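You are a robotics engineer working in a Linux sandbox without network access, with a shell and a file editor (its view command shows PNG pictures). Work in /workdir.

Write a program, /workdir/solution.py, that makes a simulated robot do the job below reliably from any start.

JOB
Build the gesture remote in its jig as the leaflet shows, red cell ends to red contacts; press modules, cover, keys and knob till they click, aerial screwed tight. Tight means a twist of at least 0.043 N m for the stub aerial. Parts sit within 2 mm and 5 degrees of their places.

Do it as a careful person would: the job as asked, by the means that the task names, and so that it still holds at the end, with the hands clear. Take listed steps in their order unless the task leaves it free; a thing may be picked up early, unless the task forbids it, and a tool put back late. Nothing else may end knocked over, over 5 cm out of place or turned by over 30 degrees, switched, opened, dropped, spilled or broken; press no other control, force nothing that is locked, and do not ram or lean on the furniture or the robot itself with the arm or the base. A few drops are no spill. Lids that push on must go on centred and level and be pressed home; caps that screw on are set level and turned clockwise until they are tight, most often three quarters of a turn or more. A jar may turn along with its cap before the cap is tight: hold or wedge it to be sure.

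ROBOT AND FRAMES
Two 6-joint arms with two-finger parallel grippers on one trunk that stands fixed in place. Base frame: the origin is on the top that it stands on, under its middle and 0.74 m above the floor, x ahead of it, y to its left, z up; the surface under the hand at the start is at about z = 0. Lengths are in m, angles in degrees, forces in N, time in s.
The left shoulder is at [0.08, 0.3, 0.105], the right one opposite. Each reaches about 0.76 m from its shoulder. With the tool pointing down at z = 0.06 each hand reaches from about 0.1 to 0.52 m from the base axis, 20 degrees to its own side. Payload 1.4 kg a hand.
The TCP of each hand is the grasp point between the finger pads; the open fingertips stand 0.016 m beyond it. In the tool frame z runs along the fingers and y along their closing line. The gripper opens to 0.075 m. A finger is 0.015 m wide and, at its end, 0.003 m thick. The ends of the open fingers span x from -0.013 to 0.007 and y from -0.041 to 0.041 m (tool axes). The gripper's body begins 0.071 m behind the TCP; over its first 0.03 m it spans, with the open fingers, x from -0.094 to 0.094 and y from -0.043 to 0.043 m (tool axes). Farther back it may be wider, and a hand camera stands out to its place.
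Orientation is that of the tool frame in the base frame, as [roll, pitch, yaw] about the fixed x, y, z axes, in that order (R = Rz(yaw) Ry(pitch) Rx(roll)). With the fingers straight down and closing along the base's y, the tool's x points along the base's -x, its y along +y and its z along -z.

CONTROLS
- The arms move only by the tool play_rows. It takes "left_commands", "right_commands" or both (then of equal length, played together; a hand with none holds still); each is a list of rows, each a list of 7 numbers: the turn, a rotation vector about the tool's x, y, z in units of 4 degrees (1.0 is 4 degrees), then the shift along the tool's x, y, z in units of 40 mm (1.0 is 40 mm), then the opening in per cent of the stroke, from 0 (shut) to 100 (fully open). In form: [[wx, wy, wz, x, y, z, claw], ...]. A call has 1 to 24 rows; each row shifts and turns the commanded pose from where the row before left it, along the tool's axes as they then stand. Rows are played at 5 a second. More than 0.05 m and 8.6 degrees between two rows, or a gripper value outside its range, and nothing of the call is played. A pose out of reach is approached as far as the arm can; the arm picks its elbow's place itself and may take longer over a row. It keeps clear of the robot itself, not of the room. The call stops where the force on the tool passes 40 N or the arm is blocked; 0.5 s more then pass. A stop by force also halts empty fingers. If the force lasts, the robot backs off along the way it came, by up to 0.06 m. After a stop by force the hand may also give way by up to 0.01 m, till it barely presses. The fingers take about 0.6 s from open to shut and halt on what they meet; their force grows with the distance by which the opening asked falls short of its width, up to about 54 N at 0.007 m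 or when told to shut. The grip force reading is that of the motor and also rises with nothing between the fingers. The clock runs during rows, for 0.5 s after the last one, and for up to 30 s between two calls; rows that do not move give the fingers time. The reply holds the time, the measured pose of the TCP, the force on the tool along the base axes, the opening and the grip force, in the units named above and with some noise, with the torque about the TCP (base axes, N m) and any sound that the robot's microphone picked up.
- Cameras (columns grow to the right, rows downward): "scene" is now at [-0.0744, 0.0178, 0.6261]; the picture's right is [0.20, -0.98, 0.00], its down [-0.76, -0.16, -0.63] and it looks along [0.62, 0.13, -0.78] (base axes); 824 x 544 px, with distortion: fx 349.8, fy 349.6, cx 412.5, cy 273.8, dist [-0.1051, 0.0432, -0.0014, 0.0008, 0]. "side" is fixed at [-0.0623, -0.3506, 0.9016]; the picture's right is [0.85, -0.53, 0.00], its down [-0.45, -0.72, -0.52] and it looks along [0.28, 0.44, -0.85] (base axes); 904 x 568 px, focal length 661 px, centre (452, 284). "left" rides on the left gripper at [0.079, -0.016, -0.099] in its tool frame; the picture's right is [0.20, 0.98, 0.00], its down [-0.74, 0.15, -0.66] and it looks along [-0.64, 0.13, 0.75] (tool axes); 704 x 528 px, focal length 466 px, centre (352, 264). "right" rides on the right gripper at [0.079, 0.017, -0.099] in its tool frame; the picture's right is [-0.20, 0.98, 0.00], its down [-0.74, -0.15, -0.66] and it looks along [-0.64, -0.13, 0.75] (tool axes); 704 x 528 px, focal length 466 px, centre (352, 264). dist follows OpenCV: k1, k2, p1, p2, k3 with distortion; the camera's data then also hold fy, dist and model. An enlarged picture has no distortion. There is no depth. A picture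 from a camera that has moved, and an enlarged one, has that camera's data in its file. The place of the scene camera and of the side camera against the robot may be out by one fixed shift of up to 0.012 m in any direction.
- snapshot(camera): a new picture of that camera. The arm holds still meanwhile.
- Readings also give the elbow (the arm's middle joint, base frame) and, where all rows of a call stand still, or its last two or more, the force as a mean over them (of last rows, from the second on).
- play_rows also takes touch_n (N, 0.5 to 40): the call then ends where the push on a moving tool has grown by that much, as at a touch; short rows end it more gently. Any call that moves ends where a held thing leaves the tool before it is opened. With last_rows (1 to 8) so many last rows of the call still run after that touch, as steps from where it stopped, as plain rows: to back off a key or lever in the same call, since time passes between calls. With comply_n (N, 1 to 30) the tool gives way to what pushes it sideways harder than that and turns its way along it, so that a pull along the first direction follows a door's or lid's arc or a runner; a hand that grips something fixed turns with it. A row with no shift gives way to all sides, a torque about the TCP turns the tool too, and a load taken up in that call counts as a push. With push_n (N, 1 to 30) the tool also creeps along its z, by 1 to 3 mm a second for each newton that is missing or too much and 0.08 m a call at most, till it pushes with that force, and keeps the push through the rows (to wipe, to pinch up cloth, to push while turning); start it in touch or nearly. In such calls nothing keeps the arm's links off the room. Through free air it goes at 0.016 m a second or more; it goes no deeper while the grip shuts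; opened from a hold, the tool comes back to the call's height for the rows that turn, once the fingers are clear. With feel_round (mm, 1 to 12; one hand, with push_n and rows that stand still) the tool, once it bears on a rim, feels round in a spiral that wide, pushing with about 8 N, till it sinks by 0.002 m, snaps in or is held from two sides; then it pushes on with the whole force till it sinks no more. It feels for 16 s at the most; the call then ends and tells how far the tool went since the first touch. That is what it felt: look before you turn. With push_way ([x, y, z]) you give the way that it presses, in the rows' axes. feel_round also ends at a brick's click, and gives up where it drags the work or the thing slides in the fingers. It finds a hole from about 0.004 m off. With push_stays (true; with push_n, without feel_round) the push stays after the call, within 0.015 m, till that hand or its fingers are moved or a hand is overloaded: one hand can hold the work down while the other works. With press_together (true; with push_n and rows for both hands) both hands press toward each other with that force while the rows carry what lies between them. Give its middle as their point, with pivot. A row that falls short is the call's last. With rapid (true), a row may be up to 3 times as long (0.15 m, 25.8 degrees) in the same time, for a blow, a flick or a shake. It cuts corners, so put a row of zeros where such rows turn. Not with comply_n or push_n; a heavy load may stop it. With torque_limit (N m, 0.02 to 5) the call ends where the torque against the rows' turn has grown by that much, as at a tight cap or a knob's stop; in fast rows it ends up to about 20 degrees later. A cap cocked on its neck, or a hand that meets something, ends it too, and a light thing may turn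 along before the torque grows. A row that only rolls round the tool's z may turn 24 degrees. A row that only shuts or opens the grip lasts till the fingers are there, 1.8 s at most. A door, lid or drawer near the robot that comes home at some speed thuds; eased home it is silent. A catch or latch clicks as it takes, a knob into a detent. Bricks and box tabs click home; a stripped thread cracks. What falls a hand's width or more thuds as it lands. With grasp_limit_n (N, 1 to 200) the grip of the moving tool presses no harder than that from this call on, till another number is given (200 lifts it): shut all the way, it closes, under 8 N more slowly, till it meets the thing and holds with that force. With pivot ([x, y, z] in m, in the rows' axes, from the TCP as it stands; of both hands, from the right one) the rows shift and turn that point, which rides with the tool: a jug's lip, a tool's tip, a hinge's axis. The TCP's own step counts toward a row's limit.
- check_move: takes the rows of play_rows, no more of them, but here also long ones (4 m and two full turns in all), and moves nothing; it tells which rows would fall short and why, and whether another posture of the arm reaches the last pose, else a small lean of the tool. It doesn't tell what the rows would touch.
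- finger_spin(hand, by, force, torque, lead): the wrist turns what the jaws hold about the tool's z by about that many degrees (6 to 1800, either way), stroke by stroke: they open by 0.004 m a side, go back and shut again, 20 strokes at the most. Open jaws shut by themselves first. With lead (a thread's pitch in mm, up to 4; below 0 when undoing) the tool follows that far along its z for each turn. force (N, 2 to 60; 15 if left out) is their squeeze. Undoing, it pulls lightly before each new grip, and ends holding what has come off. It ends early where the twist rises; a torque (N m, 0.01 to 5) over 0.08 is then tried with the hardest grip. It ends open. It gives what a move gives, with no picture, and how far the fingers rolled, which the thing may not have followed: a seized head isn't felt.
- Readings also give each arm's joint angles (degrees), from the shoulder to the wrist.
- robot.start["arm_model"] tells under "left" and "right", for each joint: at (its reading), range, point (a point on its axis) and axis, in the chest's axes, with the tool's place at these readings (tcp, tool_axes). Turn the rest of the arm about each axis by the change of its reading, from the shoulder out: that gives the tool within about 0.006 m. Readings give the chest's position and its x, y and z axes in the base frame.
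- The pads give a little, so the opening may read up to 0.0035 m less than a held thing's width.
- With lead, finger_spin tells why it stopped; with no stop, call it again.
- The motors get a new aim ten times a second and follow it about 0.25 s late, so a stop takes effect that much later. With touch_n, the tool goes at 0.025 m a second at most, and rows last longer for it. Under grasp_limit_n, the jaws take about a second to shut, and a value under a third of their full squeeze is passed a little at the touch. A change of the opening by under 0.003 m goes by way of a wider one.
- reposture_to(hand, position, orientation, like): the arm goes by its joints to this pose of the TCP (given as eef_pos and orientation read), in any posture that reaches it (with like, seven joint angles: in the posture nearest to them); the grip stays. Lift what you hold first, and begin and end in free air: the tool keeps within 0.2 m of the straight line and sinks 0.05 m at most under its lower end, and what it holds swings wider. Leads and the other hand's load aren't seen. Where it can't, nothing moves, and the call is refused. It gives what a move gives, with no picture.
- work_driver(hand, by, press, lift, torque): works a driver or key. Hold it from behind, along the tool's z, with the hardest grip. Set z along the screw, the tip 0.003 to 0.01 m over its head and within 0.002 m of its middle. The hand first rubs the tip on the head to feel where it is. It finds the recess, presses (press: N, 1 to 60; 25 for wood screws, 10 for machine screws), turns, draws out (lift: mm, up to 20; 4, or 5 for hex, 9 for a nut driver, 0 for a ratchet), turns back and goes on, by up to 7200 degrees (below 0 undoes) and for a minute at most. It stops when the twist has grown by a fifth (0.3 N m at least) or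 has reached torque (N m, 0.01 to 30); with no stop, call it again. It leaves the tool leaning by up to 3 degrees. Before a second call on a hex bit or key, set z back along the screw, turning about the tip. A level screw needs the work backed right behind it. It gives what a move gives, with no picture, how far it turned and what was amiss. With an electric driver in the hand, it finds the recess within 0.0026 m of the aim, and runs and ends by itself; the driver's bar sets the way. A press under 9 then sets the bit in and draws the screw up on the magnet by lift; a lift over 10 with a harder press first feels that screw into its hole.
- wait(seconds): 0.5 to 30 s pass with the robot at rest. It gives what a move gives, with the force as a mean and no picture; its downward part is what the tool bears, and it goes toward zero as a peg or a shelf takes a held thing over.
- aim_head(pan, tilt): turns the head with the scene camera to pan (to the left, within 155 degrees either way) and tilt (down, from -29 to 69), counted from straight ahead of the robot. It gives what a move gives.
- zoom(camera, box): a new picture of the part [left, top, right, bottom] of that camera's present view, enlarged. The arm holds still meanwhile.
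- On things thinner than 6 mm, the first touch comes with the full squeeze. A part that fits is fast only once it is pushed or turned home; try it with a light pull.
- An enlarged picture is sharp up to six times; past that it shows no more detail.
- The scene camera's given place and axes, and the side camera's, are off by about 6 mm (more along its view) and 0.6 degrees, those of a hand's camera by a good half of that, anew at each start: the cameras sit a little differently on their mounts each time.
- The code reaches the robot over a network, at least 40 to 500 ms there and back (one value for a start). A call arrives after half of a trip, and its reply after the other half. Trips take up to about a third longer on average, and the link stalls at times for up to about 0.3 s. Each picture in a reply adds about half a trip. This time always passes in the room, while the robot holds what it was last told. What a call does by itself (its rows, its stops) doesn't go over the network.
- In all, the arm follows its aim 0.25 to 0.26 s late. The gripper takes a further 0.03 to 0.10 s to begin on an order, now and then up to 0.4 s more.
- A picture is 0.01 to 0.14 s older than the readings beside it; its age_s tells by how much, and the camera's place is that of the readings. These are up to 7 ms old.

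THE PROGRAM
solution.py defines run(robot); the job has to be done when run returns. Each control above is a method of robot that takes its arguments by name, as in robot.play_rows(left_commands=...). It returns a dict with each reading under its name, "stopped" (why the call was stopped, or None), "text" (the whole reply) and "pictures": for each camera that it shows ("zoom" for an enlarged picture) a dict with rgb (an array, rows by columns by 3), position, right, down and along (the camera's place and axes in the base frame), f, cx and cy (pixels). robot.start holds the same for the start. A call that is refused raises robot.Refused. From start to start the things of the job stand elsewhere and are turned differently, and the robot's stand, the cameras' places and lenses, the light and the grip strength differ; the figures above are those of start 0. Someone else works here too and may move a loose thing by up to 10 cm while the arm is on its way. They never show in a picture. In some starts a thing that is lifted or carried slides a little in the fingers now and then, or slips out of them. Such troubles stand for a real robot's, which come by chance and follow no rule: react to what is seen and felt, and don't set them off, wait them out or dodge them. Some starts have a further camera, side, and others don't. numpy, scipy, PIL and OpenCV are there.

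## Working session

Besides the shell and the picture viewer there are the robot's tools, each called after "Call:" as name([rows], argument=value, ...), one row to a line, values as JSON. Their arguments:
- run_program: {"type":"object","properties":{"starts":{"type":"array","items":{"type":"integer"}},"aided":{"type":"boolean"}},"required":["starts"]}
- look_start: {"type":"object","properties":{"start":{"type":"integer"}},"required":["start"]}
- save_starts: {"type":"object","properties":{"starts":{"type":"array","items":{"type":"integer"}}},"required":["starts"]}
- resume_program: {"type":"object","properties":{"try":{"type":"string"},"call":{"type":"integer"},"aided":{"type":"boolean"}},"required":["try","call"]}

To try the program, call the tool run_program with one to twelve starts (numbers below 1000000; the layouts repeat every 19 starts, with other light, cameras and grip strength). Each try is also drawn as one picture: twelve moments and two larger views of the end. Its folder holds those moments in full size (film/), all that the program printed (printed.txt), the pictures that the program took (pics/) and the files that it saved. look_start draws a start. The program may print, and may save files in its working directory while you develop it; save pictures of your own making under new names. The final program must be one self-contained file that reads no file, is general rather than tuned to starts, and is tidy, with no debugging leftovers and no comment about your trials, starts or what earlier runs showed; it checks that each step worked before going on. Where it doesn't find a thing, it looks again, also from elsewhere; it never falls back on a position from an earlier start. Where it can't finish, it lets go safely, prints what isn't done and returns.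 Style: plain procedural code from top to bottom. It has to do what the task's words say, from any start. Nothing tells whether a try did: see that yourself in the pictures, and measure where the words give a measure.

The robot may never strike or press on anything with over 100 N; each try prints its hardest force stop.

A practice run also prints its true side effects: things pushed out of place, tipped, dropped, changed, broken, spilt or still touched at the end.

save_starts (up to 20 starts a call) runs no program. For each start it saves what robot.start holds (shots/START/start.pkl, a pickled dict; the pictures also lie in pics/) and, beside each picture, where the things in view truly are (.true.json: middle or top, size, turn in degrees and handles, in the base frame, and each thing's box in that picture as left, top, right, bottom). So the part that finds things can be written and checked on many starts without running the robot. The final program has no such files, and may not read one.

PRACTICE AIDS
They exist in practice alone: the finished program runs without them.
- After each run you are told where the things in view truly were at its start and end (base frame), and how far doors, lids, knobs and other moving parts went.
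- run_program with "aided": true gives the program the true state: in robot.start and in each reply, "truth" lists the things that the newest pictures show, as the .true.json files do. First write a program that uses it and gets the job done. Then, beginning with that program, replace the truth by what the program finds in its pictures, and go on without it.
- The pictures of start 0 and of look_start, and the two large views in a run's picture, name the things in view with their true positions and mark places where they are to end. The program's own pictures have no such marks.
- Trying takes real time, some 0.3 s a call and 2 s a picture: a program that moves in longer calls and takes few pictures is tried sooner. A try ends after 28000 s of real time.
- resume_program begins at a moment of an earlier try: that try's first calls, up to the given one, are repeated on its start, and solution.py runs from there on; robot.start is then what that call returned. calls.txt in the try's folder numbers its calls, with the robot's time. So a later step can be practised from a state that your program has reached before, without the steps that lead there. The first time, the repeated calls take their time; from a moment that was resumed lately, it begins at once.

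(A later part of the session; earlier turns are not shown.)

```bash
cd /workdir; cat src/17_parts.py src/15_things.py src/45_motion.py
```

```text
CLICKING = ('module', 'cover', 'key', 'knob')


def grips_across(centre, closing, width, depths, slides=((0, 0, 0),), pitches=range(-180, 180, 10), cost=0.0, fitting=True):
    """Ways to grip a part, in its frame and in mm: the fingertips reach past the centre by one of the depths."""
    closing = unit(np.array(closing, float))
    down = -UP if abs(closing[2]) < 0.5 else AHEAD
    grips = []
    for y in (closing, -closing):
        for pitch in pitches:
            z = turn(y, pitch) @ down
            R = np.c_[np.cross(y, z), y, z]
            for depth in depths:
                for slide in slides:
                    grips.append((pose((np.add(centre, slide) + depth * z) * MM - FINGERTIP * z, R), width * MM,
                                  cost + 0.15 * (max(depths) - depth) + 0.04 * np.linalg.norm(slide), fitting))
    return grips


def turns_about(axis, count):
    return pose(R=turn(axis, np.arange(count) * 360 / count))


def tipped(about, degrees):
    """Which way is up, in a part's frame, when it lies tipped about that axis of its own."""
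    return [turn(about, d) @ UP for d in degrees]


def make_part(name, kind, solids, place, turns, grips, rests, entry, colour, leans=()):
    """A part: its place in the remote, the turns that leave it the same, its ways to lie, and its depth of entry in mm."""
    frames, widths, costs, fitting = [np.array(column) for column in zip(*grips)]
    return {'name': name, 'kind': kind, 'solids': solids, 'shape': make_shape(solids), 'place': place, 'turns': turns,
            'grips': frames, 'widths': widths, 'costs': costs, 'fitting': fitting, 'rests': np.array(rests),
            'lies': list(rests) + list(leans), 'entry': entry * MM, 'colour': colour, 'T': None, 'fast': False, 'done': False, 'tries': 0}


def place_at(x, y, z, facing=0):
    return pose(np.array([x, y, z]) * MM, turn(UP, facing))


def make_cap(name, kind, colour, spot, across, shoulder, top, across_top, seat):
    grips = (grips_across((0, 0, top / 2), ASIDE, across, (2, 3.5, 5), [(0, 0, 0), (0, 0, 2)])
             + grips_across((0, 0, top / 2), UP, top, (2, 5), pitches=[0], cost=1, fitting=False))
    return make_part(name, kind, cap_body(colour, across, shoulder, top, across_top), place_at(*spot, seat),
                     turns_about(UP, 24), grips, tipped(ASIDE, (0, 90, 180)), 8, colour)


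def make_module(name, colour, spot, plate, leans, *body):
    grips = (grips_across((0, 0, 8), ASIDE, plate[1], (2.5, 4, 5.5), [(0, 0, 0), (-4, 0, 0), (4, 0, 0)])
             + grips_across((0, 0, 8), AHEAD, plate[0], (2.5, 4, 5.5), [(0, 0, 0), (0, -3, 0), (0, 3, 0)], cost=0.3)
             + grips_across((0, 0, 6.5), UP, 13, (2, 5), pitches=range(0, 360, 90), cost=2, fitting=False))
    rests = tipped(AHEAD, (0, 180) + leans[0]) + tipped(ASIDE, leans[1])
    return make_part(name, 'module', module_body(colour, plate, *body), place_at(*spot, BOARD_SEAT + 1.6),
                     turns_about(UP, 2), grips, rests, 6, colour, tipped(AHEAD, [19]))


def make_parts():
    """The parts in the leaflet's order."""
    some_pitch = range(-30, 31, 10)
    cell_grips = (grips_across((0, 0, 0), ASIDE, 14, (1.5, 3, 4.5), [(x, 0, 0) for x in (0, -5, 5, -10, 10, -14.5, 14.5)],
                               range(-90, 91, 10))
                  + grips_across((0, 0, 0), AHEAD, 50, (2, 4.5), pitches=[0], cost=2, fitting=False))
    board_grips = (grips_across((-8, -18.5, 7.5), ASIDE, 41, [2.5], [(0, 0, 0), (30, 0, 0)], some_pitch)
                   + grips_across((7, -4, 7.5), AHEAD, 42, [2.5], [(0, 0, 0), (0, -29, 0)], some_pitch))
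    cover_grips = (grips_across((0, 28, 31.5), ASIDE, 36, [2.5], [(0, 0, 0), (-18, 0, 0), (18, 0, 0)], some_pitch)
                   + grips_across((0, 22, 31.5), AHEAD, 60, [2.5], pitches=some_pitch, cost=0.3))
    buzzer_grips = ([grip for a in range(0, 90, 15) for grip in
                     grips_across((0, 0, 10), turn(UP, a) @ AHEAD, 16, (2, 3.5, 5), [(0, 0, 0), (0, 0, -1.5)])]
                    + grips_across((0, 0, 7), UP, 14.4, (2, 5), pitches=[0], cost=1, fitting=False))
    aerial_grips = (grips_across((0, 0, 24), ASIDE, 13, [8], pitches=[0])
                    + grips_across((0, 0, 28), ASIDE, 13, (2.5, 4), cost=0.5, fitting=False))
    return ([make_part('cell', 'cell', CELL, place_at(0, y, TRAY_FLOOR + 7, 90 - 90 * red), turns_about(AHEAD, 24), cell_grips,
                       tipped(ASIDE, (0, 90, -90)), 12, 'red', tipped(ASIDE, (-48, -24, 24, 48))) for y, red in CELL_ROWS.items()]
            + [make_part('board', 'board', BOARD, place_at(0, 0, BOARD_SEAT), turns_about(UP, 1), board_grips, [UP], 7, 'board'),
               make_module('screen module', 'blue', (0, 28), (50, 28), ((39, 110), (46, 100)),
                           (36, 10), (48, 24), 13.6, 'black', (42.8, 19, 0.2)),
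               make_module('tilt module', 'purple', (-45, 30), (22, 18), ((64, 90), (73, 90)),
                           (17.6, 11), (22, 18), 11.7, 'black', (7.5, 7, 1.2)),
               make_module('radio module', 'red', (43, 30), (26, 18), ((61, 102), (78, 102)),
                           (23, 10), (24, 16), 13.1, 'any', (15.8, 10.6, 0.4)),
               make_part('buzzer', 'module', BUZZER_BODY, place_at(*BUZZER, BOARD_SEAT + 1.6), turns_about(UP, 4), buzzer_grips,
                         tipped(ASIDE, (0, 80, 180)), 6, 'black'),
               make_part('cover', 'cover', COVER, place_at(0, 0, COVER_SEAT), turns_about(UP, 1), cover_grips, [UP], 4, 'black',
                         tipped(AHEAD, (-13, 13)) + tipped(ASIDE, (-11, 11)))]
            + [make_cap(colour + ' key', 'key', colour, spot, 16, 11, 12.3, 13.7, 40) for colour, spot in KEYS.items()]
            + [make_cap('knob', 'knob', 'orange', KNOB, 24, 14.7, 16.2, 21, 40),
               make_part('aerial', 'aerial', AERIAL, place_at(*STUD, 40), turns_about(UP, 24), aerial_grips,
                         tipped(ASIDE, (0, 91)), 8, 'black')])


# ---------------------------------------------------------------- the things of the job
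# The remote's own frame has x to the right and y away, as in the leaflet, and begins under the tray's middle.

COLOURS = {
    'mat': (92, 121, 105), 'wood': (168, 141, 108), 'rim': (135, 100, 62), 'jig': (174, 149, 110),
    'tray': (190, 188, 185), 'board': (26, 88, 44), 'cover': (52, 53, 58), 'black': (27, 26, 27),
    'finger': (50, 49, 46), 'grey': (115, 122, 122), 'brass': (110, 100, 25), 'white': (232, 230, 228),
    'red': (160, 32, 26), 'orange': (200, 92, 16), 'yellow': (212, 170, 14), 'green': (46, 128, 60),
    'blue': (38, 76, 158), 'purple': (98, 55, 149), 'any': (np.nan,) * 3,
}
MATT = ('mat', 'wood', 'rim', 'jig')
MAT_TOP = 18 * MM
TABLE_ENDS = (-680, 612)
CELL_ROWS = {28: 1, 0: -1, -28: 1}
PINS = [(-68, 36), (68, -20)]
KEYS = {'blue': (-8, -4), 'purple': (22, -4), 'yellow': (52, -4), 'green': (-8, -33), 'red': (22, -33), 'white': (52, -33)}
KNOB, STUD, BUZZER = (-60, -20), (69, 34), (-33, -20)
TRAY_FLOOR, TRAY_RIM, BOARD_SEAT, COVER_SEAT, COVER_HEIGHT = 3.4, 17.5, 18.9, 13.6, 26

TABLE = [box('wood', 0, 0, -60, -18, 2400, 2400)]
MAT = [box('mat', 0, 15, -0.05, 0, 680, 320), box('rim', 0, 15, -18, -0.05, 680, 320)]
PEGS = [box('jig', x, y + dy, 0, 4.5, 5.5, 3.5) for x in (-170, -130) for y in (-38, -74, -110) for dy in (-8.5, 8.5)]
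RAILS = [box('jig', x, 90, 0, 10, 8, 70) for x in (-255, -175)]
LEAFLET = [box('any', 0, 288 + rise / 3, -18, rise + 20, 2400, 200) for rise in range(-18, 260, 20)]
WALL = [box('any', TABLE_ENDS[0] - 200, 0, -18, 1000, 400, 2400)]
JIG = walls('jig', 0, 0, 0, 8.8, 184.7, 120.8, 7.2)
TRAY = [box('tray', 0, 0, 0, TRAY_FLOOR, 160.8, 96.8)] + walls('tray', 0, 0, 0, TRAY_RIM, 168, 104, 3.6)
TRAY_INSIDE = (
    [cone('tray', x, y, TRAY_FLOOR, BOARD_SEAT, 7, sides=12)
     for x, y in [(68, 36), (-68, -36), (40, 0), (-40, 0), (0, 42), (0, -42)]]
    + [cone('tray', x, y, z0, z1, across, sides=12)
       for x, y in PINS for z0, z1, across in [(TRAY_FLOOR, BOARD_SEAT, 10), (BOARD_SEAT, 25, 4.2)]]
    + [box('red' if end == red else 'black', 27 * end, y, TRAY_FLOOR, 14.7, 2.9, 16)
       for y, red in CELL_ROWS.items() for end in (-1, 1)]
    + [box('tray', x, y + dy, TRAY_FLOOR, 10.5, 6, 3.3) for y in CELL_ROWS for x in (-20, 20) for dy in (-8.85, 8.85)]
    + [box('red', 11 * red, y, TRAY_FLOOR, TRAY_FLOOR + 0.1, *size)
       for y, red in CELL_ROWS.items() for size in [(6.4, 1.2), (1.2, 6.4)]])
STEMS = ([cone('grey', x, y, 21, 27, 4.4, sides=12) for x, y in KEYS.values()]
         + [cone('any', *KNOB, 21, 29, 5.8, sides=12), cone('brass', *STUD, 21, 29, 4.8, sides=12)])
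BOARD = ([box('board', 0, 0, 0, 1.6, 152, 88)] + [cone('any', x, y, 1.6, 1.65, 5.1, sides=12) for x, y in PINS]
         + [solid for x, y in KEYS.values()
            for solid in (box('black', x, y, 1.6, 11, 12, 12), cone('grey', x, y, 11, 21, 8, sides=12))]
         + [box('any', *KNOB, 1.6, 9.6, 14, 14), cone('any', *KNOB, 9.6, 21, 8.2, sides=12),
            cone('any', *STUD, 1.6, 21, 8, sides=12), box('black', *BUZZER, 1.6, 7.4, 6, 6)]
         + [box('black', x, y, 1.6, 7.4, wide, 3.6) for x, y, wide in [(-45, 30, 12), (0, 28, 30), (43, 30, 16)]]
         + [box('black', -48, 4, 1.6, 3, 14, 9), box('black', -28, 6, 1.6, 3, 7, 5)] + STEMS)
COVER = ([box('cover', 0, 0, 0, COVER_HEIGHT, 168, 104)] + walls('cover', 0, 28, COVER_HEIGHT, 36, 60, 36, 3)
         + [cone('any', x, y, COVER_HEIGHT, COVER_HEIGHT + 0.05, 10) for x, y in list(KEYS.values()) + [KNOB, STUD]]
         + [box('any', 0, 28, COVER_HEIGHT, COVER_HEIGHT + 0.05, 46, 22)])
CELL = set_at(pose(R=turn(ASIDE, 90)), [cone(colour, 0, 0, *sizes, sides=24) for colour, *sizes in [
    ('any', -24.9, -24.8, 10.6), ('black', -24.8, 9.7, 13.95), ('red', 9.7, 23, 13.95), ('any', 23, 23.1, 10.6), ('any', 23.1, 25.1, 5)]])
AERIAL = [cone('brass', 0, 0, 0, 9, 12.8, sides=24), cone('black', 0, 0, 9, 32, 13, sides=24),
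          cone('black', 0, 0, 32, 78, 13, 9.1, sides=24), cone('black', 0, 0, 78, 81, 9.1, 6.3, sides=24)]
BUZZER_BODY = (walls('black', 0, 0, 0, 7, 12.7, 12.7, 2)
               + [cone('black', 0, 0, 7, 14.4, 16, sides=24), cone('grey', 0, 0, 14.4, 14.45, 3)])


def module_body(colour, plate, socket, body, top, chip_colour, chip):
    return (walls('black', 0, 0, 0, 7.2, *socket, 2) + [box(colour, 0, 0, 7.2, 8.4, *plate), box(colour, 0, 0, 8.4, top, *body),
                                                        box(chip_colour, 0, 0, top, top + chip[2], *chip[:2])])


def cap_body(colour, across, shoulder, top, across_top):
    return [cone('any', 0, 0, -0.05, 0, 7), cone(colour, 0, 0, 0, shoulder, across, sides=32),
            cone(colour, 0, 0, shoulder, top, across, across_top, sides=32)]


def finger_solids(opening):
    """Both fingers in the tool frame, from rings of z, least x, most x, inner y and outer y."""
    rings = [(15.5, -4, 7, 0, 2), (6, -12.8, 6.9, -0.1, 4.2), (-10, -27, 7.1, 0.5, 6.4), (-35, -48.8, 7.6, 2, 16),
             (-57.5, -74, 8, 3, 25.3)]
    solids = []
    for side in (-1, 1):
        outlines = [np.array([[x, side * (opening / MM / 2 + y), z] for x, y in [(x1, y0), (x0, y0), (x0, y1), (x1, y1)]])
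                    for z, x0, x1, y0, y1 in rings]
        solids += [('finger', upper, lower) for lower, upper in zip(outlines, outlines[1:])]
    return solids


PALM = [box('finger', -38, 0, -85, -57, 94, 130)]
FINGERTIP = 15.5 * MM


# ---------------------------------------------------------------- moving

def note_reply(job, reply):
    for arm in job['arms']:
        if arm['side'] + '_eef_pos' in reply:
            arm['read'], arm['opening'] = reading(reply, arm['side']), reply[arm['side'] + '_grip_width']
            arm['twist'] = reply[arm['side'] + '_torque'][2]
    if any(sound in str(reply.get('heard')) for sound in ('snap', 'click')) and job['at work']['kind'] in CLICKING:
        job['at work']['fast'] = True
    log_reply(job, reply)  #DEV
    return reply


def command_for(arm, T):
    """The pose to ask for, so that the tool truly gets to T."""
    q = joints_to_reach(arm, inverse(arm['fix']) @ T)
    if np.isnan(q).any():
        raise RuntimeError('a pose is out of reach')
    return forward(arm, q)


def rows_through(arm, commands, stride=0.04):
    rows = []
    for A, B in zip([arm['read']] + list(commands), commands):
        step, (mm, degrees) = difference(B, A), apart(B, A)
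        count = int(max(mm * MM / stride, degrees / 8)) + 1
        stations = [nudged(A, step * k / count) for k in range(count + 1)]
        for first, second in zip(stations, stations[1:]):
            D = inverse(first) @ second
            rows.append(np.r_[np.degrees(rotation_vector(D[:3, :3])) / 4, D[:3, 3] / 0.04])
    return rows


def play(job, arm, rows, still=0, **options):
    """Play rows, and make sure that nothing was lost or run into on the way."""
    rows = [[float(x) for x in row] + [arm['claw']] for row in list(rows) + [np.zeros(6)] * still]
    arm['parked'] = None
    for first in range(0, len(rows), 24):
        reply = note_reply(job, job['robot'].play_rows(**{arm['side'] + '_commands': rows[first:first + 24]}, **options))
        part, emptied = arm['held'], 'left the tool' in str(reply['stopped'])
        if part is not None and (emptied or arm['opening'] < arm['held width'] - 5 * MM):
            arm['held'] = None
            raise RuntimeError('the %s slipped from the fingers' % part['name'])
        if emptied:
            return
        if reply['stopped'] and 'touch_n' not in options:
            raise RuntimeError('the %s hand was stopped' % arm['side'])


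def glide(job, arm, T, still=1, stride=0.04, **options):
    play(job, arm, rows_through(arm, [command_for(arm, T)], stride), still, **options)


def settle(job, arm, T, within=0.6, tries=3):
    """Correct the hand till it stands within so many mm of a pose."""
    for _ in range(tries):
        mm, degrees = apart(hand_pose(arm), T)
        if mm < within and degrees < 1.5 * within:
            break
        glide(job, arm, T, still=2)


def miss(arm, T):
    """How far the fingertips, or what they hold, are from where the tool pose T would have them, in mm."""
    tip = FINGERTIP * UP if arm['held'] is None else arm['in hand'][:3, 3]
    return (carry(hand_pose(arm), tip) - carry(T, tip)) / MM


def sink(job, arm, T, rises, square_within=0.5):
    """Come down on a pose by way of these heights in mm, mending at each what the joints' friction left of the last step.

    The wrist has the most play, so it is left alone while it is nearly square.
    """
    for rise in rises:
        aim, now = shifted(T, rise * MM * UP), hand_pose(arm)
        if miss(arm, aim)[2] > 0:
            glide(job, arm, shifted(now, -miss(arm, aim) * MM) if apart(aim, now)[1] < square_within else aim, stride=0.012)
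            log(job, '   sink', rise, miss(arm, T), (difference(hand_pose(arm), T) * DEV_UNITS)[3:])  #DEV


def set_opening(arm, width):
    arm['claw'] = float(np.clip(width / 0.075 * 100, 0, 100))


def lifted(arm, q, floor, pull):
    """Joint angles with the tool at least that high and drawn in, leaning it outward as far as the wrist needs."""
    T = forward(arm, q)
    across = turn(UP, np.degrees(q[:, 0])) @ ASIDE
    spots = T[:, :3, 3] + np.clip(floor - T[:, 2, 3], 0, None)[:, None] * UP - pull[:, None] * np.cross(across, UP)
    trials = joints_for(arm, pose(spots, turn(across, -np.arange(0, 62, 2.0)[:, None]) @ T[:, :3, :3]))
    fits = joint_room(trials) >= np.minimum(joint_room(q) - 0.01, 1.0)
    return np.where(fits.any(0)[:, None], trials[fits.argmax(0), np.arange(len(q))], q)


def above(arm, T, rise):
    """A pose that far over T, leant outward if the arm needs it."""
    q = joints_for(arm, command_for(arm, T))[None]
    return arm['fix'] @ true_pose(arm, lifted(arm, q, forward(arm, q)[0, 2, 3] + rise, np.zeros(1))[0])


def lift(job, arm, rise):
    """Rise straight out of a tight place: the joints that turn back are led through their play at once."""
    q, top = joints_for(arm, arm['read']), above(arm, hand_pose(arm), rise)
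    goal = joints_for(arm, command_for(arm, top))
    lead = np.clip(goal - q, -1.5 * JOINT_PLAY, 1.5 * JOINT_PLAY)
    play(job, arm, rows_through(arm, forward(arm, np.linspace(q, goal, int(rise / 0.008) + 2)[1:] + lead)), 1)
    if miss(arm, top)[2] < -6:
        glide(job, arm, top)


def load_points(arm):
    """Points on the hand and what it holds, in the tool frame."""
    points = hand_points(np.eye(4), max(arm['opening'], arm['claw'] * 0.00075 * (arm['held'] is None)), 0.0)[::3]
    if arm['held'] is None:
        return points
    shape = arm['held']['shape']
    grid = np.stack(np.meshgrid(*[np.linspace(a, b, int((b - a) / 0.025) + 2) for a, b in zip(shape['low'], shape['high'])]), -1)
    return np.vstack([points, carry(arm['in hand'], grid.reshape(-1, 3))])


def route(job, arm, goal):
    """Joint angles on a way up, across and down to the goal's, clear of everything."""
    start = joints_for(arm, arm['read'])
    ends = forward(arm, np.array([start, goal]))
    mm, degrees = apart(*ends)
    far = mm > 60 or degrees > 30
    chart = widened(height_map(fixed_things(job) + loose_things(job, arm['held']), np.array([0.2, 0.0]), 0.8, 0.005), 0.012)
    share = np.linspace(0, 1, int(max(mm / 25, np.degrees(np.abs(goal - start)).max() / 5)) + 2)
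    between, points, best = start + share[:, None] * (goal - start), load_points(arm), (np.inf, None)
    for floor in np.arange(ends[:, 2, 3].min(), 0.27, 0.015):
        for pull in (0, 0.04, -0.04, 0.08):
            if 10 * (floor + abs(pull)) < best[0]:
                way = lifted(arm, between, floor, pull * np.clip(3 * np.sin(np.pi * share), 0, 1))
                swept = carry(true_pose(arm, way), points)
                sunk = np.maximum(heights_at(chart, swept) + 0.012, 0.072 * far) - swept[..., 2]
                risk = np.clip(np.maximum(sunk.max(1), 0.015 - body_gap(arm, way)), 0, 0.02).sum()
                cost = 10 * (floor + abs(pull)) + 100 * risk
                best = min(best, (cost, way), key=lambda pair: pair[0])
    rise = [lifted(arm, np.array([q] * 4), np.linspace(z, forward(arm, top)[2, 3], 5)[:4], np.zeros(4))
            for q, z, top in [(start, ends[0, 2, 3], best[1][0]), (goal, ends[1, 2, 3], best[1][-1])]]
    return np.vstack([rise[0], best[1], rise[1][::-1]])


def thinned(commands):
    """The poses without those that a single row can pass by."""
    kept = [commands[0]]
    for here, then in zip(commands[1:], commands[2:]):
        mm, degrees = apart(then, kept[-1])
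        legs = np.diff([kept[-1][:3, 3], here[:3, 3], then[:3, 3]], axis=0)
        if mm > 39 or degrees > 7.9 or np.linalg.norm(np.cross(*legs)) > 0.004 * max(mm * MM, 0.002):
            kept.append(here)
    return kept[1:] + [commands[-1]]


def travel(job, arm, T):
    """Take the hand to a pose by a safe way, with the other arm parked."""
    if apart(hand_pose(arm), T)[0] > 60:
        arm['fix'] = np.eye(4)
    goal = joints_for(arm, command_for(arm, T))
    for _ in range(3):
        play(job, arm, rows_through(arm, thinned(forward(arm, route(job, arm, goal)))), 1)
        mm, degrees = apart(hand_pose(arm), T)
        if mm < 20 and degrees < 6:
            return settle(job, arm, T, 2.5)
        log(job, 'travel fell short', mm, degrees)  #DEV
    raise RuntimeError('the %s hand did not get through' % arm['side'])


def park(job, arm, short_by=0):
    """Put an arm aside, out of the other's way and the scene camera's."""
    swing = max(arm['rest'] - short_by, -25)
    if arm['parked'] != swing:
        travel(job, arm, rest_pose(arm, swing))
        arm['parked'] = swing


def take_turn(job, arm):
    """Clear the bench for this arm."""
    for other in job['arms']:
        if other is not arm:
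            park(job, other)
```

```bash
cd /workdir; cat src/50_views.py src/40_room.py
```

```text
# ---------------------------------------------------------------- cameras, and where they truly are

MAT_TINT = np.log([COLOURS['mat'][0] / COLOURS['mat'][1], 1, COLOURS['mat'][2] / COLOURS['mat'][1]])
GROUND, SURROUND = make_shape(TABLE), make_shape(JIG + MAT)


def arm_of(job, camera):
    return next((arm for arm in job['arms'] if arm['side'] == camera), None)


def camera_now(job, camera):
    arm, eye = arm_of(job, camera), job['eyes'][camera]
    return hand_pose(arm) @ arm['mount'] @ arm['camera'] if arm else camera_pose(eye['picture']) @ eye['fix']


def zoom_box(job, camera, point, span):
    """The part of a camera's view that shows about that many metres round a point."""
    picture = job['eyes'][camera]['picture']
    x, y, z = carry(inverse(camera_now(job, camera)), point)
    flat, size = np.array([x, y]) / z, np.array(picture['rgb'].shape[1::-1])
    if picture.get('dist') is not None:
        flat = flat * (1 + picture['dist'][0] * (flat @ flat) + picture['dist'][1] * (flat @ flat) ** 2)
    half = size / 2 * np.clip(span / z * picture['f'] / size[1], 1 / 6, 1)
    centre = np.clip(flat * picture['f'] + [picture['cx'], picture['cy']], half, size - half)
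    return [int(round(v)) for v in np.r_[centre - half, centre + half]]


def take_view(job, camera, point=None, span=None):
    """A new view from a camera: the whole of it, or enlarged round a point."""
    arm, eye = arm_of(job, camera), job['eyes'][camera]
    if point is None:
        picture = eye['picture'] = note_reply(job, job['robot'].snapshot(camera=camera))['pictures'][camera]
    else:
        picture = note_reply(job, job['robot'].zoom(camera=camera, box=zoom_box(job, camera, point, span)))['pictures']['zoom']
    view = {**make_view(picture, (1, 1, 1) if eye['gain'] is None else eye['gain']), 'camera': camera}
    if arm:
        arm['read'] = view['T'] @ inverse(arm['camera'])
        aim_view(job, view)
    else:
        view['T'] = view['T'] @ eye['fix']
    return view


def aim_view(job, view):
    """Put a hand's view where that hand is now known to be, with the hand and its load in front."""
    arm = arm_of(job, view['camera'])
    view['T'], view['in front'] = camera_now(job, arm['side']), [(make_shape(finger_solids(arm['opening']) + PALM), hand_pose(arm))]


def bench_things(job):
    return [(job['bench shape'], job['bench']), (GROUND, job['bench'])]


def picture_grid(view, count=30):
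    return np.stack(np.meshgrid(*[np.linspace(3, size - 4, count) for size in view['size']]), -1).reshape(-1, 2)


def gain_from_mat(colours):
    """The gains that give the mat its known tint, from colours that are mostly the mat's."""
    bright = colours[colours.sum(1) >= np.median(colours.sum(1))] + 1.0
    return np.exp(MAT_TINT - np.median(np.log(bright / bright[:, 1:2]), 0)).astype(np.float32)


def balance_colours(job, view):
    """Learn a camera's colour cast from the mat."""
    grid = picture_grid(view, 50)
    expected = look_along(view, bench_things(job) + loose_things(job) + view['in front'], grid)[4]
    colours = sample(cv2.blur(view['raw'], (5, 5)).astype(np.float32), grid[expected == PALETTE.index('mat')])
    greenness = np.log((colours[:, 1] + 1) / (colours[:, 0] + 1))
    if len(colours) > 50:
        view['gain'] = job['eyes'][view['camera']]['gain'] = gain_from_mat(colours[np.abs(greenness - np.median(greenness)) < 0.12])


def find_bench(job):
    """Find the mat and the jig on it; they fix the frame in which everything else is measured."""
    view = take_view(job, 'scene')
    step = 4 * MM
    x, y = np.meshgrid(np.arange(0.0, 0.72, step), np.arange(-0.8, 0.8, step))
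    pixels = project(view, np.stack([x, y, 0 * x + MAT_TOP], -1))
    plan = sample(smooth_image(view, 1.0), pixels) + 1
    usable = in_picture(view, pixels) & (plan.sum(2) > 0.5 * np.median(plan.sum(2)))
    greenness = np.log(plan[..., 1] / plan[..., 0])
    mat_level = np.percentile(greenness[usable], 92)
    is_mat = usable & (np.abs(greenness - mat_level) < 0.12)
    view['gain'] = job['eyes']['scene']['gain'] = gain_from_mat(plan[is_mat])
    evidence = np.where(is_mat, 1.0, np.where(usable & (greenness < mat_level), -1.0, 0.0)).astype(np.float32)
    u, v = np.meshgrid(np.arange(-55, 56) * step, np.arange(-100, 101) * step)
    best = (-np.inf, None)
    for facing in range(-105, -74, 3):
        right, away, _ = np.moveaxis(np.stack([u, v, 0 * u], -1) @ turn(UP, facing) / MM, -1, 0)
        pattern = np.where((np.abs(right) < 340) & (np.abs(away - 15) < 160), 1.0, -1.0)
        pattern[(np.abs(right) < 92) & (np.abs(away) < 60)] = -3.0
        _, score, _, (column, row) = cv2.minMaxLoc(cv2.matchTemplate(evidence, pattern.astype(np.float32), cv2.TM_CCORR))
        best = max(best, (score, pose([x[0, column + 55], y[row + 100, 0], MAT_TOP], turn(UP, facing))), key=lambda pair: pair[0])
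    shape, T = job['bench shape'], best[1]
    T = fit_edges([view], shape, T, [(GROUND, T)], weights=spread(12, 1.2), reaches=(8, 5, 3), count=900)[0]
    close = take_view(job, 'scene', T[:3, 3], 0.2)
    T = coarse_align(close, shape, T, [(GROUND, T)], 25)
    T, share, _ = fit_edges([view, close], shape, T, [(GROUND, T)], weights=spread(12, 1.2), reaches=(6, 4, 3, 2), count=900)
    log(job, 'bench', share, T[:3, 3] / MM, heading(T[:3, 0]))  #DEV
    if share < 0.25:
        return False
    job['bench'] = pose(at_height(view, project(view, T[:3, 3]), MAT_TOP), turn(UP, heading(T[:3, 0])))
    job['eyes']['scene']['fix'] = inverse(view['T'] @ inverse(job['eyes']['scene']['fix'])) @ job['bench'] @ inverse(T) @ view['T']
    return True


def held_things(arm):
    return [] if arm['held'] is None else [(arm['held']['shape'], hand_pose(arm) @ arm['in hand'])]


def locate_hand(job, arm, view, mm=2.0, degrees=0.5, learn=False):
    """Correct where a hand is taken to be, by the bench in its view. Gives the share of the bench's edges that were met."""
    shape, bench, hand = job['bench shape'], job['bench'], hand_pose(arm)
    others = [(GROUND, bench)] + loose_things(job, arm['held']) + held_things(arm)
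    prior = weights_from(spread(mm, degrees), hand[:3, 3] - bench[:3, 3])
    scale = view['f'] / job['eyes'][arm['side']]['picture']['f']
    reaches = [int(r * scale ** 0.7) for r in (14, 8, 4, 3)]
    fits = [fit_edges([view], shape, bench, others, bench, prior, reaches, 700)]
    for further in (0, -0.01, 0.01) if learn else ():
        for T, reach, twists in ((bench, 70, (-5, -2.5, 0, 2.5, 5)), (max(fits, key=lambda fit: fit[1])[0], 28, (-1.5, 0, 1.5))):
            T = coarse_align(view, shape, shifted(T, further * view['T'][:3, 2]), others, reach, twists)
            fits.append(fit_edges([view], shape, T, others, bench, prior, reaches, 500))
    T, share, weights = max(fits, key=lambda fit: fit[1])
    log(job, 'locate', arm['side'], share, difference(bench @ inverse(T) @ hand, hand) * DEV_UNITS)  #DEV
    if share > 0.2:
        arm['fix'] = bench @ inverse(T) @ arm['fix']
        aim_view(job, view)
        if learn:
            seen = weights_from(weights - 0.99 * prior, bench[:3, 3] - hand[:3, 3])
            arm['sightings'].append((joints_for(arm, arm['read']), view['T'], loosened(seen, spread(0.5, 0.15))))
    return share


def locate_remote(job, arm, view):
    """Correct a hand's place by the remote alone, which has a little play in its jig."""
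    bench = job['bench']
    others = [(SURROUND, bench), (GROUND, bench)] + loose_things(job, arm['held']) + held_things(arm)
    scale = view['f'] / job['eyes'][arm['side']]['picture']['f']
    T, share, _ = fit_edges([view], job['remote shape'], bench, others, bench, spread([0.7, 0.7, 0.3], [0.15, 0.15, 0.5]),
                            [int(r * scale ** 0.7) for r in (5, 3, 2)], 700)
    log(job, 'remote', share, difference(T, bench) * DEV_UNITS)  #DEV
    if share > 0.25:
        arm['fix'] = bench @ inverse(T) @ arm['fix']
        aim_view(job, view)


def locate_fingers(job, arm, views):
    """Learn how the camera sits on the hand, from the fingers in its views; the last of these is new."""
    camera, along = arm['camera'], arm['camera'][:3, 2]
    shots = [({**view, 'T': camera, 'in front': []}, make_shape(finger_solids(view['opening']))) for view in views]
    axes = np.kron(np.eye(2), camera[:3, :3])
    prior = weights_from(axes @ spread([3, 3, 6], 0.3) @ axes.T, camera[:3, 3])

    def fit(shot, T, reaches):
        return fit_edges([shot[0]], shot[1], T, [], np.eye(4), prior, reaches)

    starts = [fit(shots[-1], coarse_align(*shots[-1], pose(depth * MM * along), [], 24), (8, 4, 3)) for depth in range(-12, 13, 3)]
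    starts = [inverse(arm['mount'])] + [T for T, _, _ in sorted(starts, key=lambda start: -start[1])[:2]]
    fits = max(([fit(shot, T, (4, 3)) for shot in shots] for T in starts), key=lambda fits: sum(share for _, share, _ in fits))
    weights = [share ** 2 * loosened(weights, spread(0.3, 0.1)) for _, share, weights in fits]
    pull = sum(weight @ difference(T, np.eye(4)) for weight, (T, _, _) in zip(weights, fits))
    arm['mount'] = inverse(nudged(np.eye(4), np.linalg.solve(prior / 100 + sum(weights), pull)))
    log(job, 'fingers', arm['side'], np.array([100 * fit[1] for fit in fits]), carry(inverse(arm['mount']), [0, 0, 0.012]) / MM - [0, 0, 12])  #DEV
    aim_view(job, views[-1])


def viewpoint(job, arm, target, swivel=0, pitch=0, lean=0, distance=0.08):
    """A pose from which the hand's camera sees a point, as near as can be to the one wished for."""
    wish = np.array([swivel, pitch, lean, distance])
    trials = np.stack(np.meshgrid(swivel + np.arange(-60, 61, 20), np.arange(-20, 61, 10), [0, lean],
                                  np.arange(0.08, 0.36, 0.02)), -1).reshape(-1, 4)
    T = tool_pose(target, heading(target - arm['foot']) + trials[:, 0], trials[:, 1], trials[:, 2])
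    T = shifted(T, -trials[:, 3:] * (T[:, :3, :3] @ unit(np.array([-0.45, 0, 1]))) - 0.045 * T[:, :3, 0])
    chart = widened(height_map(fixed_things(job) + loose_things(job, arm['held']), target, 0.5, 0.005), 0.02)
    swept = carry(T, load_points(arm))
    clear = (swept[..., 2] > np.maximum(heights_at(chart, swept) + 0.015, 0.085)).all(1)
    q = joints_to_reach(arm, T)
    clear &= (joint_room(q) > 4) & (body_gap(arm, q) > 0.02)
    cost = np.where(clear, np.sum(((trials - wish) / [30, 15, 15, 0.05]) ** 2, 1), np.inf)
    if not np.isfinite(cost.min()):
        raise RuntimeError('no place to look from')
    return T[cost.argmin()]


def calibrate_arm(job, arm):
    """Look at the tray from several sides to learn the arm's errors."""
    take_turn(job, arm)
    views = []
    for count, wish in enumerate([(0, 5, 0), (70, 0, 0), (20, 30, 18), (-20, 0, -18), (-70, 0, 0)]):
        set_opening(arm, (0.075, 0.02)[count % 2])
        travel(job, arm, viewpoint(job, arm, carry(job['bench'], 0.01 * UP), *wish))
        view = {**take_view(job, arm['side']), 'opening': arm['opening']}
        views.append(view)
        if not arm['sightings']:
            balance_colours(job, view)
        locate_fingers(job, arm, views)
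        locate_hand(job, arm, view, *((6, 1.5) if arm['sightings'] else (12, 4)), learn=True)
        log_view(job, 'calibrate', view, bench_things(job)[:1] + view['in front'])  #DEV
        if arm['sightings']:
            calibrate(arm)
        arm['fix'] = np.eye(4)
    log(job, 'errors', arm['errors'] / ERROR_SIZES)  #DEV
    if len(arm['sightings']) < 2:
        raise RuntimeError('the %s hand could not see the tray' % arm['side'])


# ---------------------------------------------------------------- what stands in the hands' way

def built_solids(job):
    """What can be seen of the remote as far as it is built, in its own frame."""
    done = [part for part in job['parts'] if part['done']]
    kinds = [part['kind'] for part in done]
    if 'cover' in kinds:
        solids, hidden = set_at(place_at(0, 0, BOARD_SEAT), STEMS), ('cell', 'board', 'module')
    else:
        solids, hidden = ([], ('cell',)) if 'board' in kinds else (TRAY_INSIDE, ())
    return TRAY + solids + [solid for part in done if part['kind'] not in hidden for solid in set_at(part['place'], part['solids'])]


def update_bench(job):
    job['remote shape'], job['bench shape'] = make_shape(built_solids(job)), make_shape(built_solids(job) + JIG + MAT)


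def loose_things(job, but=None):
    return [(part['shape'], part['T']) for part in job['parts']
            if part['T'] is not None and not part['done'] and part is not but]


def fixed_things(job):
    feet = [cone('black', *(arm['foot'][:2] + arm['errors'][6:8]) / MM, 0, 130, 90) for arm in job['arms']]
    posts = feet + [cone('black', 0, 0, 0, 40, 100), cone('black', 0, 0, 0, 600, 50)]
    return [(job['bench shape'], job['bench']), (make_shape(PEGS + RAILS + LEAFLET + WALL), job['bench']), (make_shape(posts), np.eye(4))]


def within_mat(job, points):
    """How far points lie inside the mat's edge, in m."""
    right, away, _ = np.moveaxis(carry(inverse(job['bench']), points), -1, 0)
    return np.minimum(0.34 - np.abs(right), 0.16 - np.abs(away - 0.015))


def on_table(job, point):
    right, away, _ = carry(inverse(job['bench']), point) / MM
    return TABLE_ENDS[0] < right < TABLE_ENDS[1] and away < 200 and point[0] > 0.02


def height_map(things, centre, half, step):
    """The heights of the things' tops on a square grid."""
    corner, size = centre[:2] - half, int(2 * half / step) + 1
    heights, outlines = np.zeros((size, size), np.float32), []
    for shape, T in things:
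        points = carry(T, shape['corners'])
        cells = np.round((points[:, :2] - corner) / step * 16).astype(np.int32)
        outlines += [(points[ring, 2].max(), cells[ring]) for ring in shape['rings']]
    for top, cells in sorted(outlines, key=lambda outline: outline[0]):
        cv2.fillConvexPoly(heights, cv2.convexHull(cells), float(top), shift=4)
    return {'corner': corner, 'step': step, 'heights': heights}


def widened(chart, margin):
    size = 2 * int(round(margin / chart['step'])) + 1
    return {**chart, 'heights': cv2.dilate(chart['heights'], cv2.getStructuringElement(cv2.MORPH_ELLIPSE, (size, size)))}


def heights_at(chart, points):
    cells = np.clip(((points[..., :2] - chart['corner']) / chart['step'] + 0.5).astype(int), 0, len(chart['heights']) - 1)
    return chart['heights'][cells[..., 1], cells[..., 0]]


def hand_outline():
    """Points on the hand in its own frame, with how far each moves out with the held width and with the gap beside it."""
    points = []
    for z, least, thick in [(15.5, -4, 2), (12.5, -7, 2.8), (9, -10, 3.6), (4, -14.5, 4.5), (-2, -20, 5.4), (-10, -27, 6.5),
                            (-22, -37.5, 11), (-38, -52, 17.5), (-57, -85, 26)]:
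        for side in (-1, 1):
            along = np.linspace(least, 7, int(np.ceil((7 - least) / (5 if z > -12 else 15))) + 1)
            points += [(x, side * thick, z, side, side) for x in along]
            points += [(x, side * 0.7, z, side, side * out) for x in (along if z > 15 else (least, 7)) for out in (0, 0.7)]
    points += [(x, y, -58, 0, 0) for x in (-85, -60, -30, 0) for y in (-42, -20, 0, 20, 42)]
    points += [(x, y, z, 0, 0) for x, z in [(72, -90), (100, -100)] for y in (-32, -10, 10, 32)]
    points += [(x, y, -170, 0, 0) for x in (-80, -10) for y in (-40, 40)]
    return np.array(points) * [MM, MM, MM, 1, 1]


HAND = hand_outline()


def hand_points(T, width, gap):
    sideways = HAND[:, 3] * np.asarray(width)[..., None] / 2 + HAND[:, 4] * gap
    return carry(T, HAND[:, :3]) + sideways[..., None] * T[..., None, :3, 1]


def surroundings(job, centre, but):
    """Height maps round a place, each with the cost of a hand that is clear of it but not of the one before."""
    fixed = fixed_things(job)
    hard, both = [height_map(things, centre, 0.22, MM) for things in (fixed, fixed + loose_things(job, but))]
    return [(widened(both, 4 * MM), 0.0), (widened(both, 2 * MM), 0.6), (widened(both, MM), 1.5), (both, 4.0),
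            (widened(hard, MM), 9.0), (hard, 12.0)]


def crowding(charts, T, widths, gap):
    """The cost of the hand's nearness to other things at each of the poses."""
    cost = np.full(len(T), np.inf)
    for first in range(0, len(T), 1500):
        which = np.arange(first, min(first + 1500, len(T)))
        points = hand_points(T[which], widths[which], gap)
        for chart, price in charts:
            clear = (points[..., 2] > heights_at(chart, points) + 1.2 * MM).all(1)
            cost[which[clear]] = price
            which, points = which[~clear], points[~clear]
    return cost


def arm_balls(arm, q):
    """The centres of balls that cover an arm, from its foot to its hand."""
    shoulder, elbow, wrist, centre = np.moveaxis(arm_points(arm, q), -2, 0)
    links = [a + (b - a) * share for a, b in ((shoulder, elbow), (elbow, wrist)) for share in (0.25, 0.5, 0.75, 1.0)]
    hand = np.array([[-44, 0, -120], [-44, -30, -75], [-44, 30, -75], [-30, 0, -35], [80, 0, -100]]) * MM
    foot = np.broadcast_to(arm['foot'] + 0.04 * UP, shoulder.shape)
    return np.concatenate([np.stack([foot, shoulder] + links + [centre], -2), carry(forward(arm, q), hand)], -2)


BALL_RADII = np.array([48, 45, 40, 40, 50, 60, 45, 35, 35, 42, 50, 38, 42, 42, 30, 26]) * MM
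POST_BALLS = np.array([[-0.15 * z, 0, z, 0.025 if z else 0.06] for z in np.arange(0, 0.6, 0.04)])


def body_gap(arm, q):
    """How far an arm keeps from its own foot, the head's post, the other arm and the wall."""
    balls = arm_balls(arm, q).astype(np.float32)
    others = np.linalg.norm(balls[..., 3:, None, :] - arm['keep off'][:, :3].astype(np.float32), axis=-1) - arm['keep off'][:, 3]
    own = np.linalg.norm(balls[..., 11:, None, :] - balls[..., None, :5, :], axis=-1) - BALL_RADII[:5]
    return np.minimum.reduce([(others.min(-1) - BALL_RADII[3:]).min(-1), (own.min(-1) - BALL_RADII[11:]).min(-1) + 0.015,
                              (arm['wall'] - balls[..., 1] - BALL_RADII).min(-1)])


def rest_pose(arm, swing):
    return tool_pose(arm['foot'] + turn(UP, swing * arm['outward']) @ [0.33, 0, 0.2], swing * arm['outward'], 15)


def mark_out(job):
    """Choose how far aside each arm rests, and note what the other must then keep off."""
    for arm in job['arms']:
        arm['wall'], arm['keep off'] = carry(job['bench'], [TABLE_ENDS[0] * MM, 0, 0])[1] - 0.015, POST_BALLS
        swings = np.arange(-10, 101, 5)
        clear = np.array([body_gap(arm, joints_for(arm, rest_pose(arm, swing))) > 0.025 for swing in swings])
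        arm['rest'] = swings[max(np.cumprod(clear).sum() - 1, 0)]
    for arm, other in zip(job['arms'], job['arms'][::-1]):
        arm['keep off'] = np.r_[POST_BALLS, np.c_[arm_balls(other, joints_for(other, rest_pose(other, other['rest']))), BALL_RADII]]


def strain(arm, T, rise=0.03):
    """The cost of tool poses to an arm that must also get that far above them."""
    q = joints_to_reach(arm, np.stack([T, shifted(T, rise * UP)]))
    room, elbow = joint_room(q).min(0), np.nan_to_num(np.degrees(q[..., 2]).min(0))
    gap = np.full(room.shape, -1.0)
    gap[room > 1] = body_gap(arm, q[0][room > 1])
    cost = ((angle_between(T[..., :3, 2], -UP) / 28) ** 2 + 1.5 * np.clip(1 - room / 7, 0, None)
            + np.clip(45 - elbow, 0, None) / 12 + 5 * np.clip(1 - gap / 0.04, 0, None) ** 2)
    return np.where(gap > 0, cost, np.inf)
```

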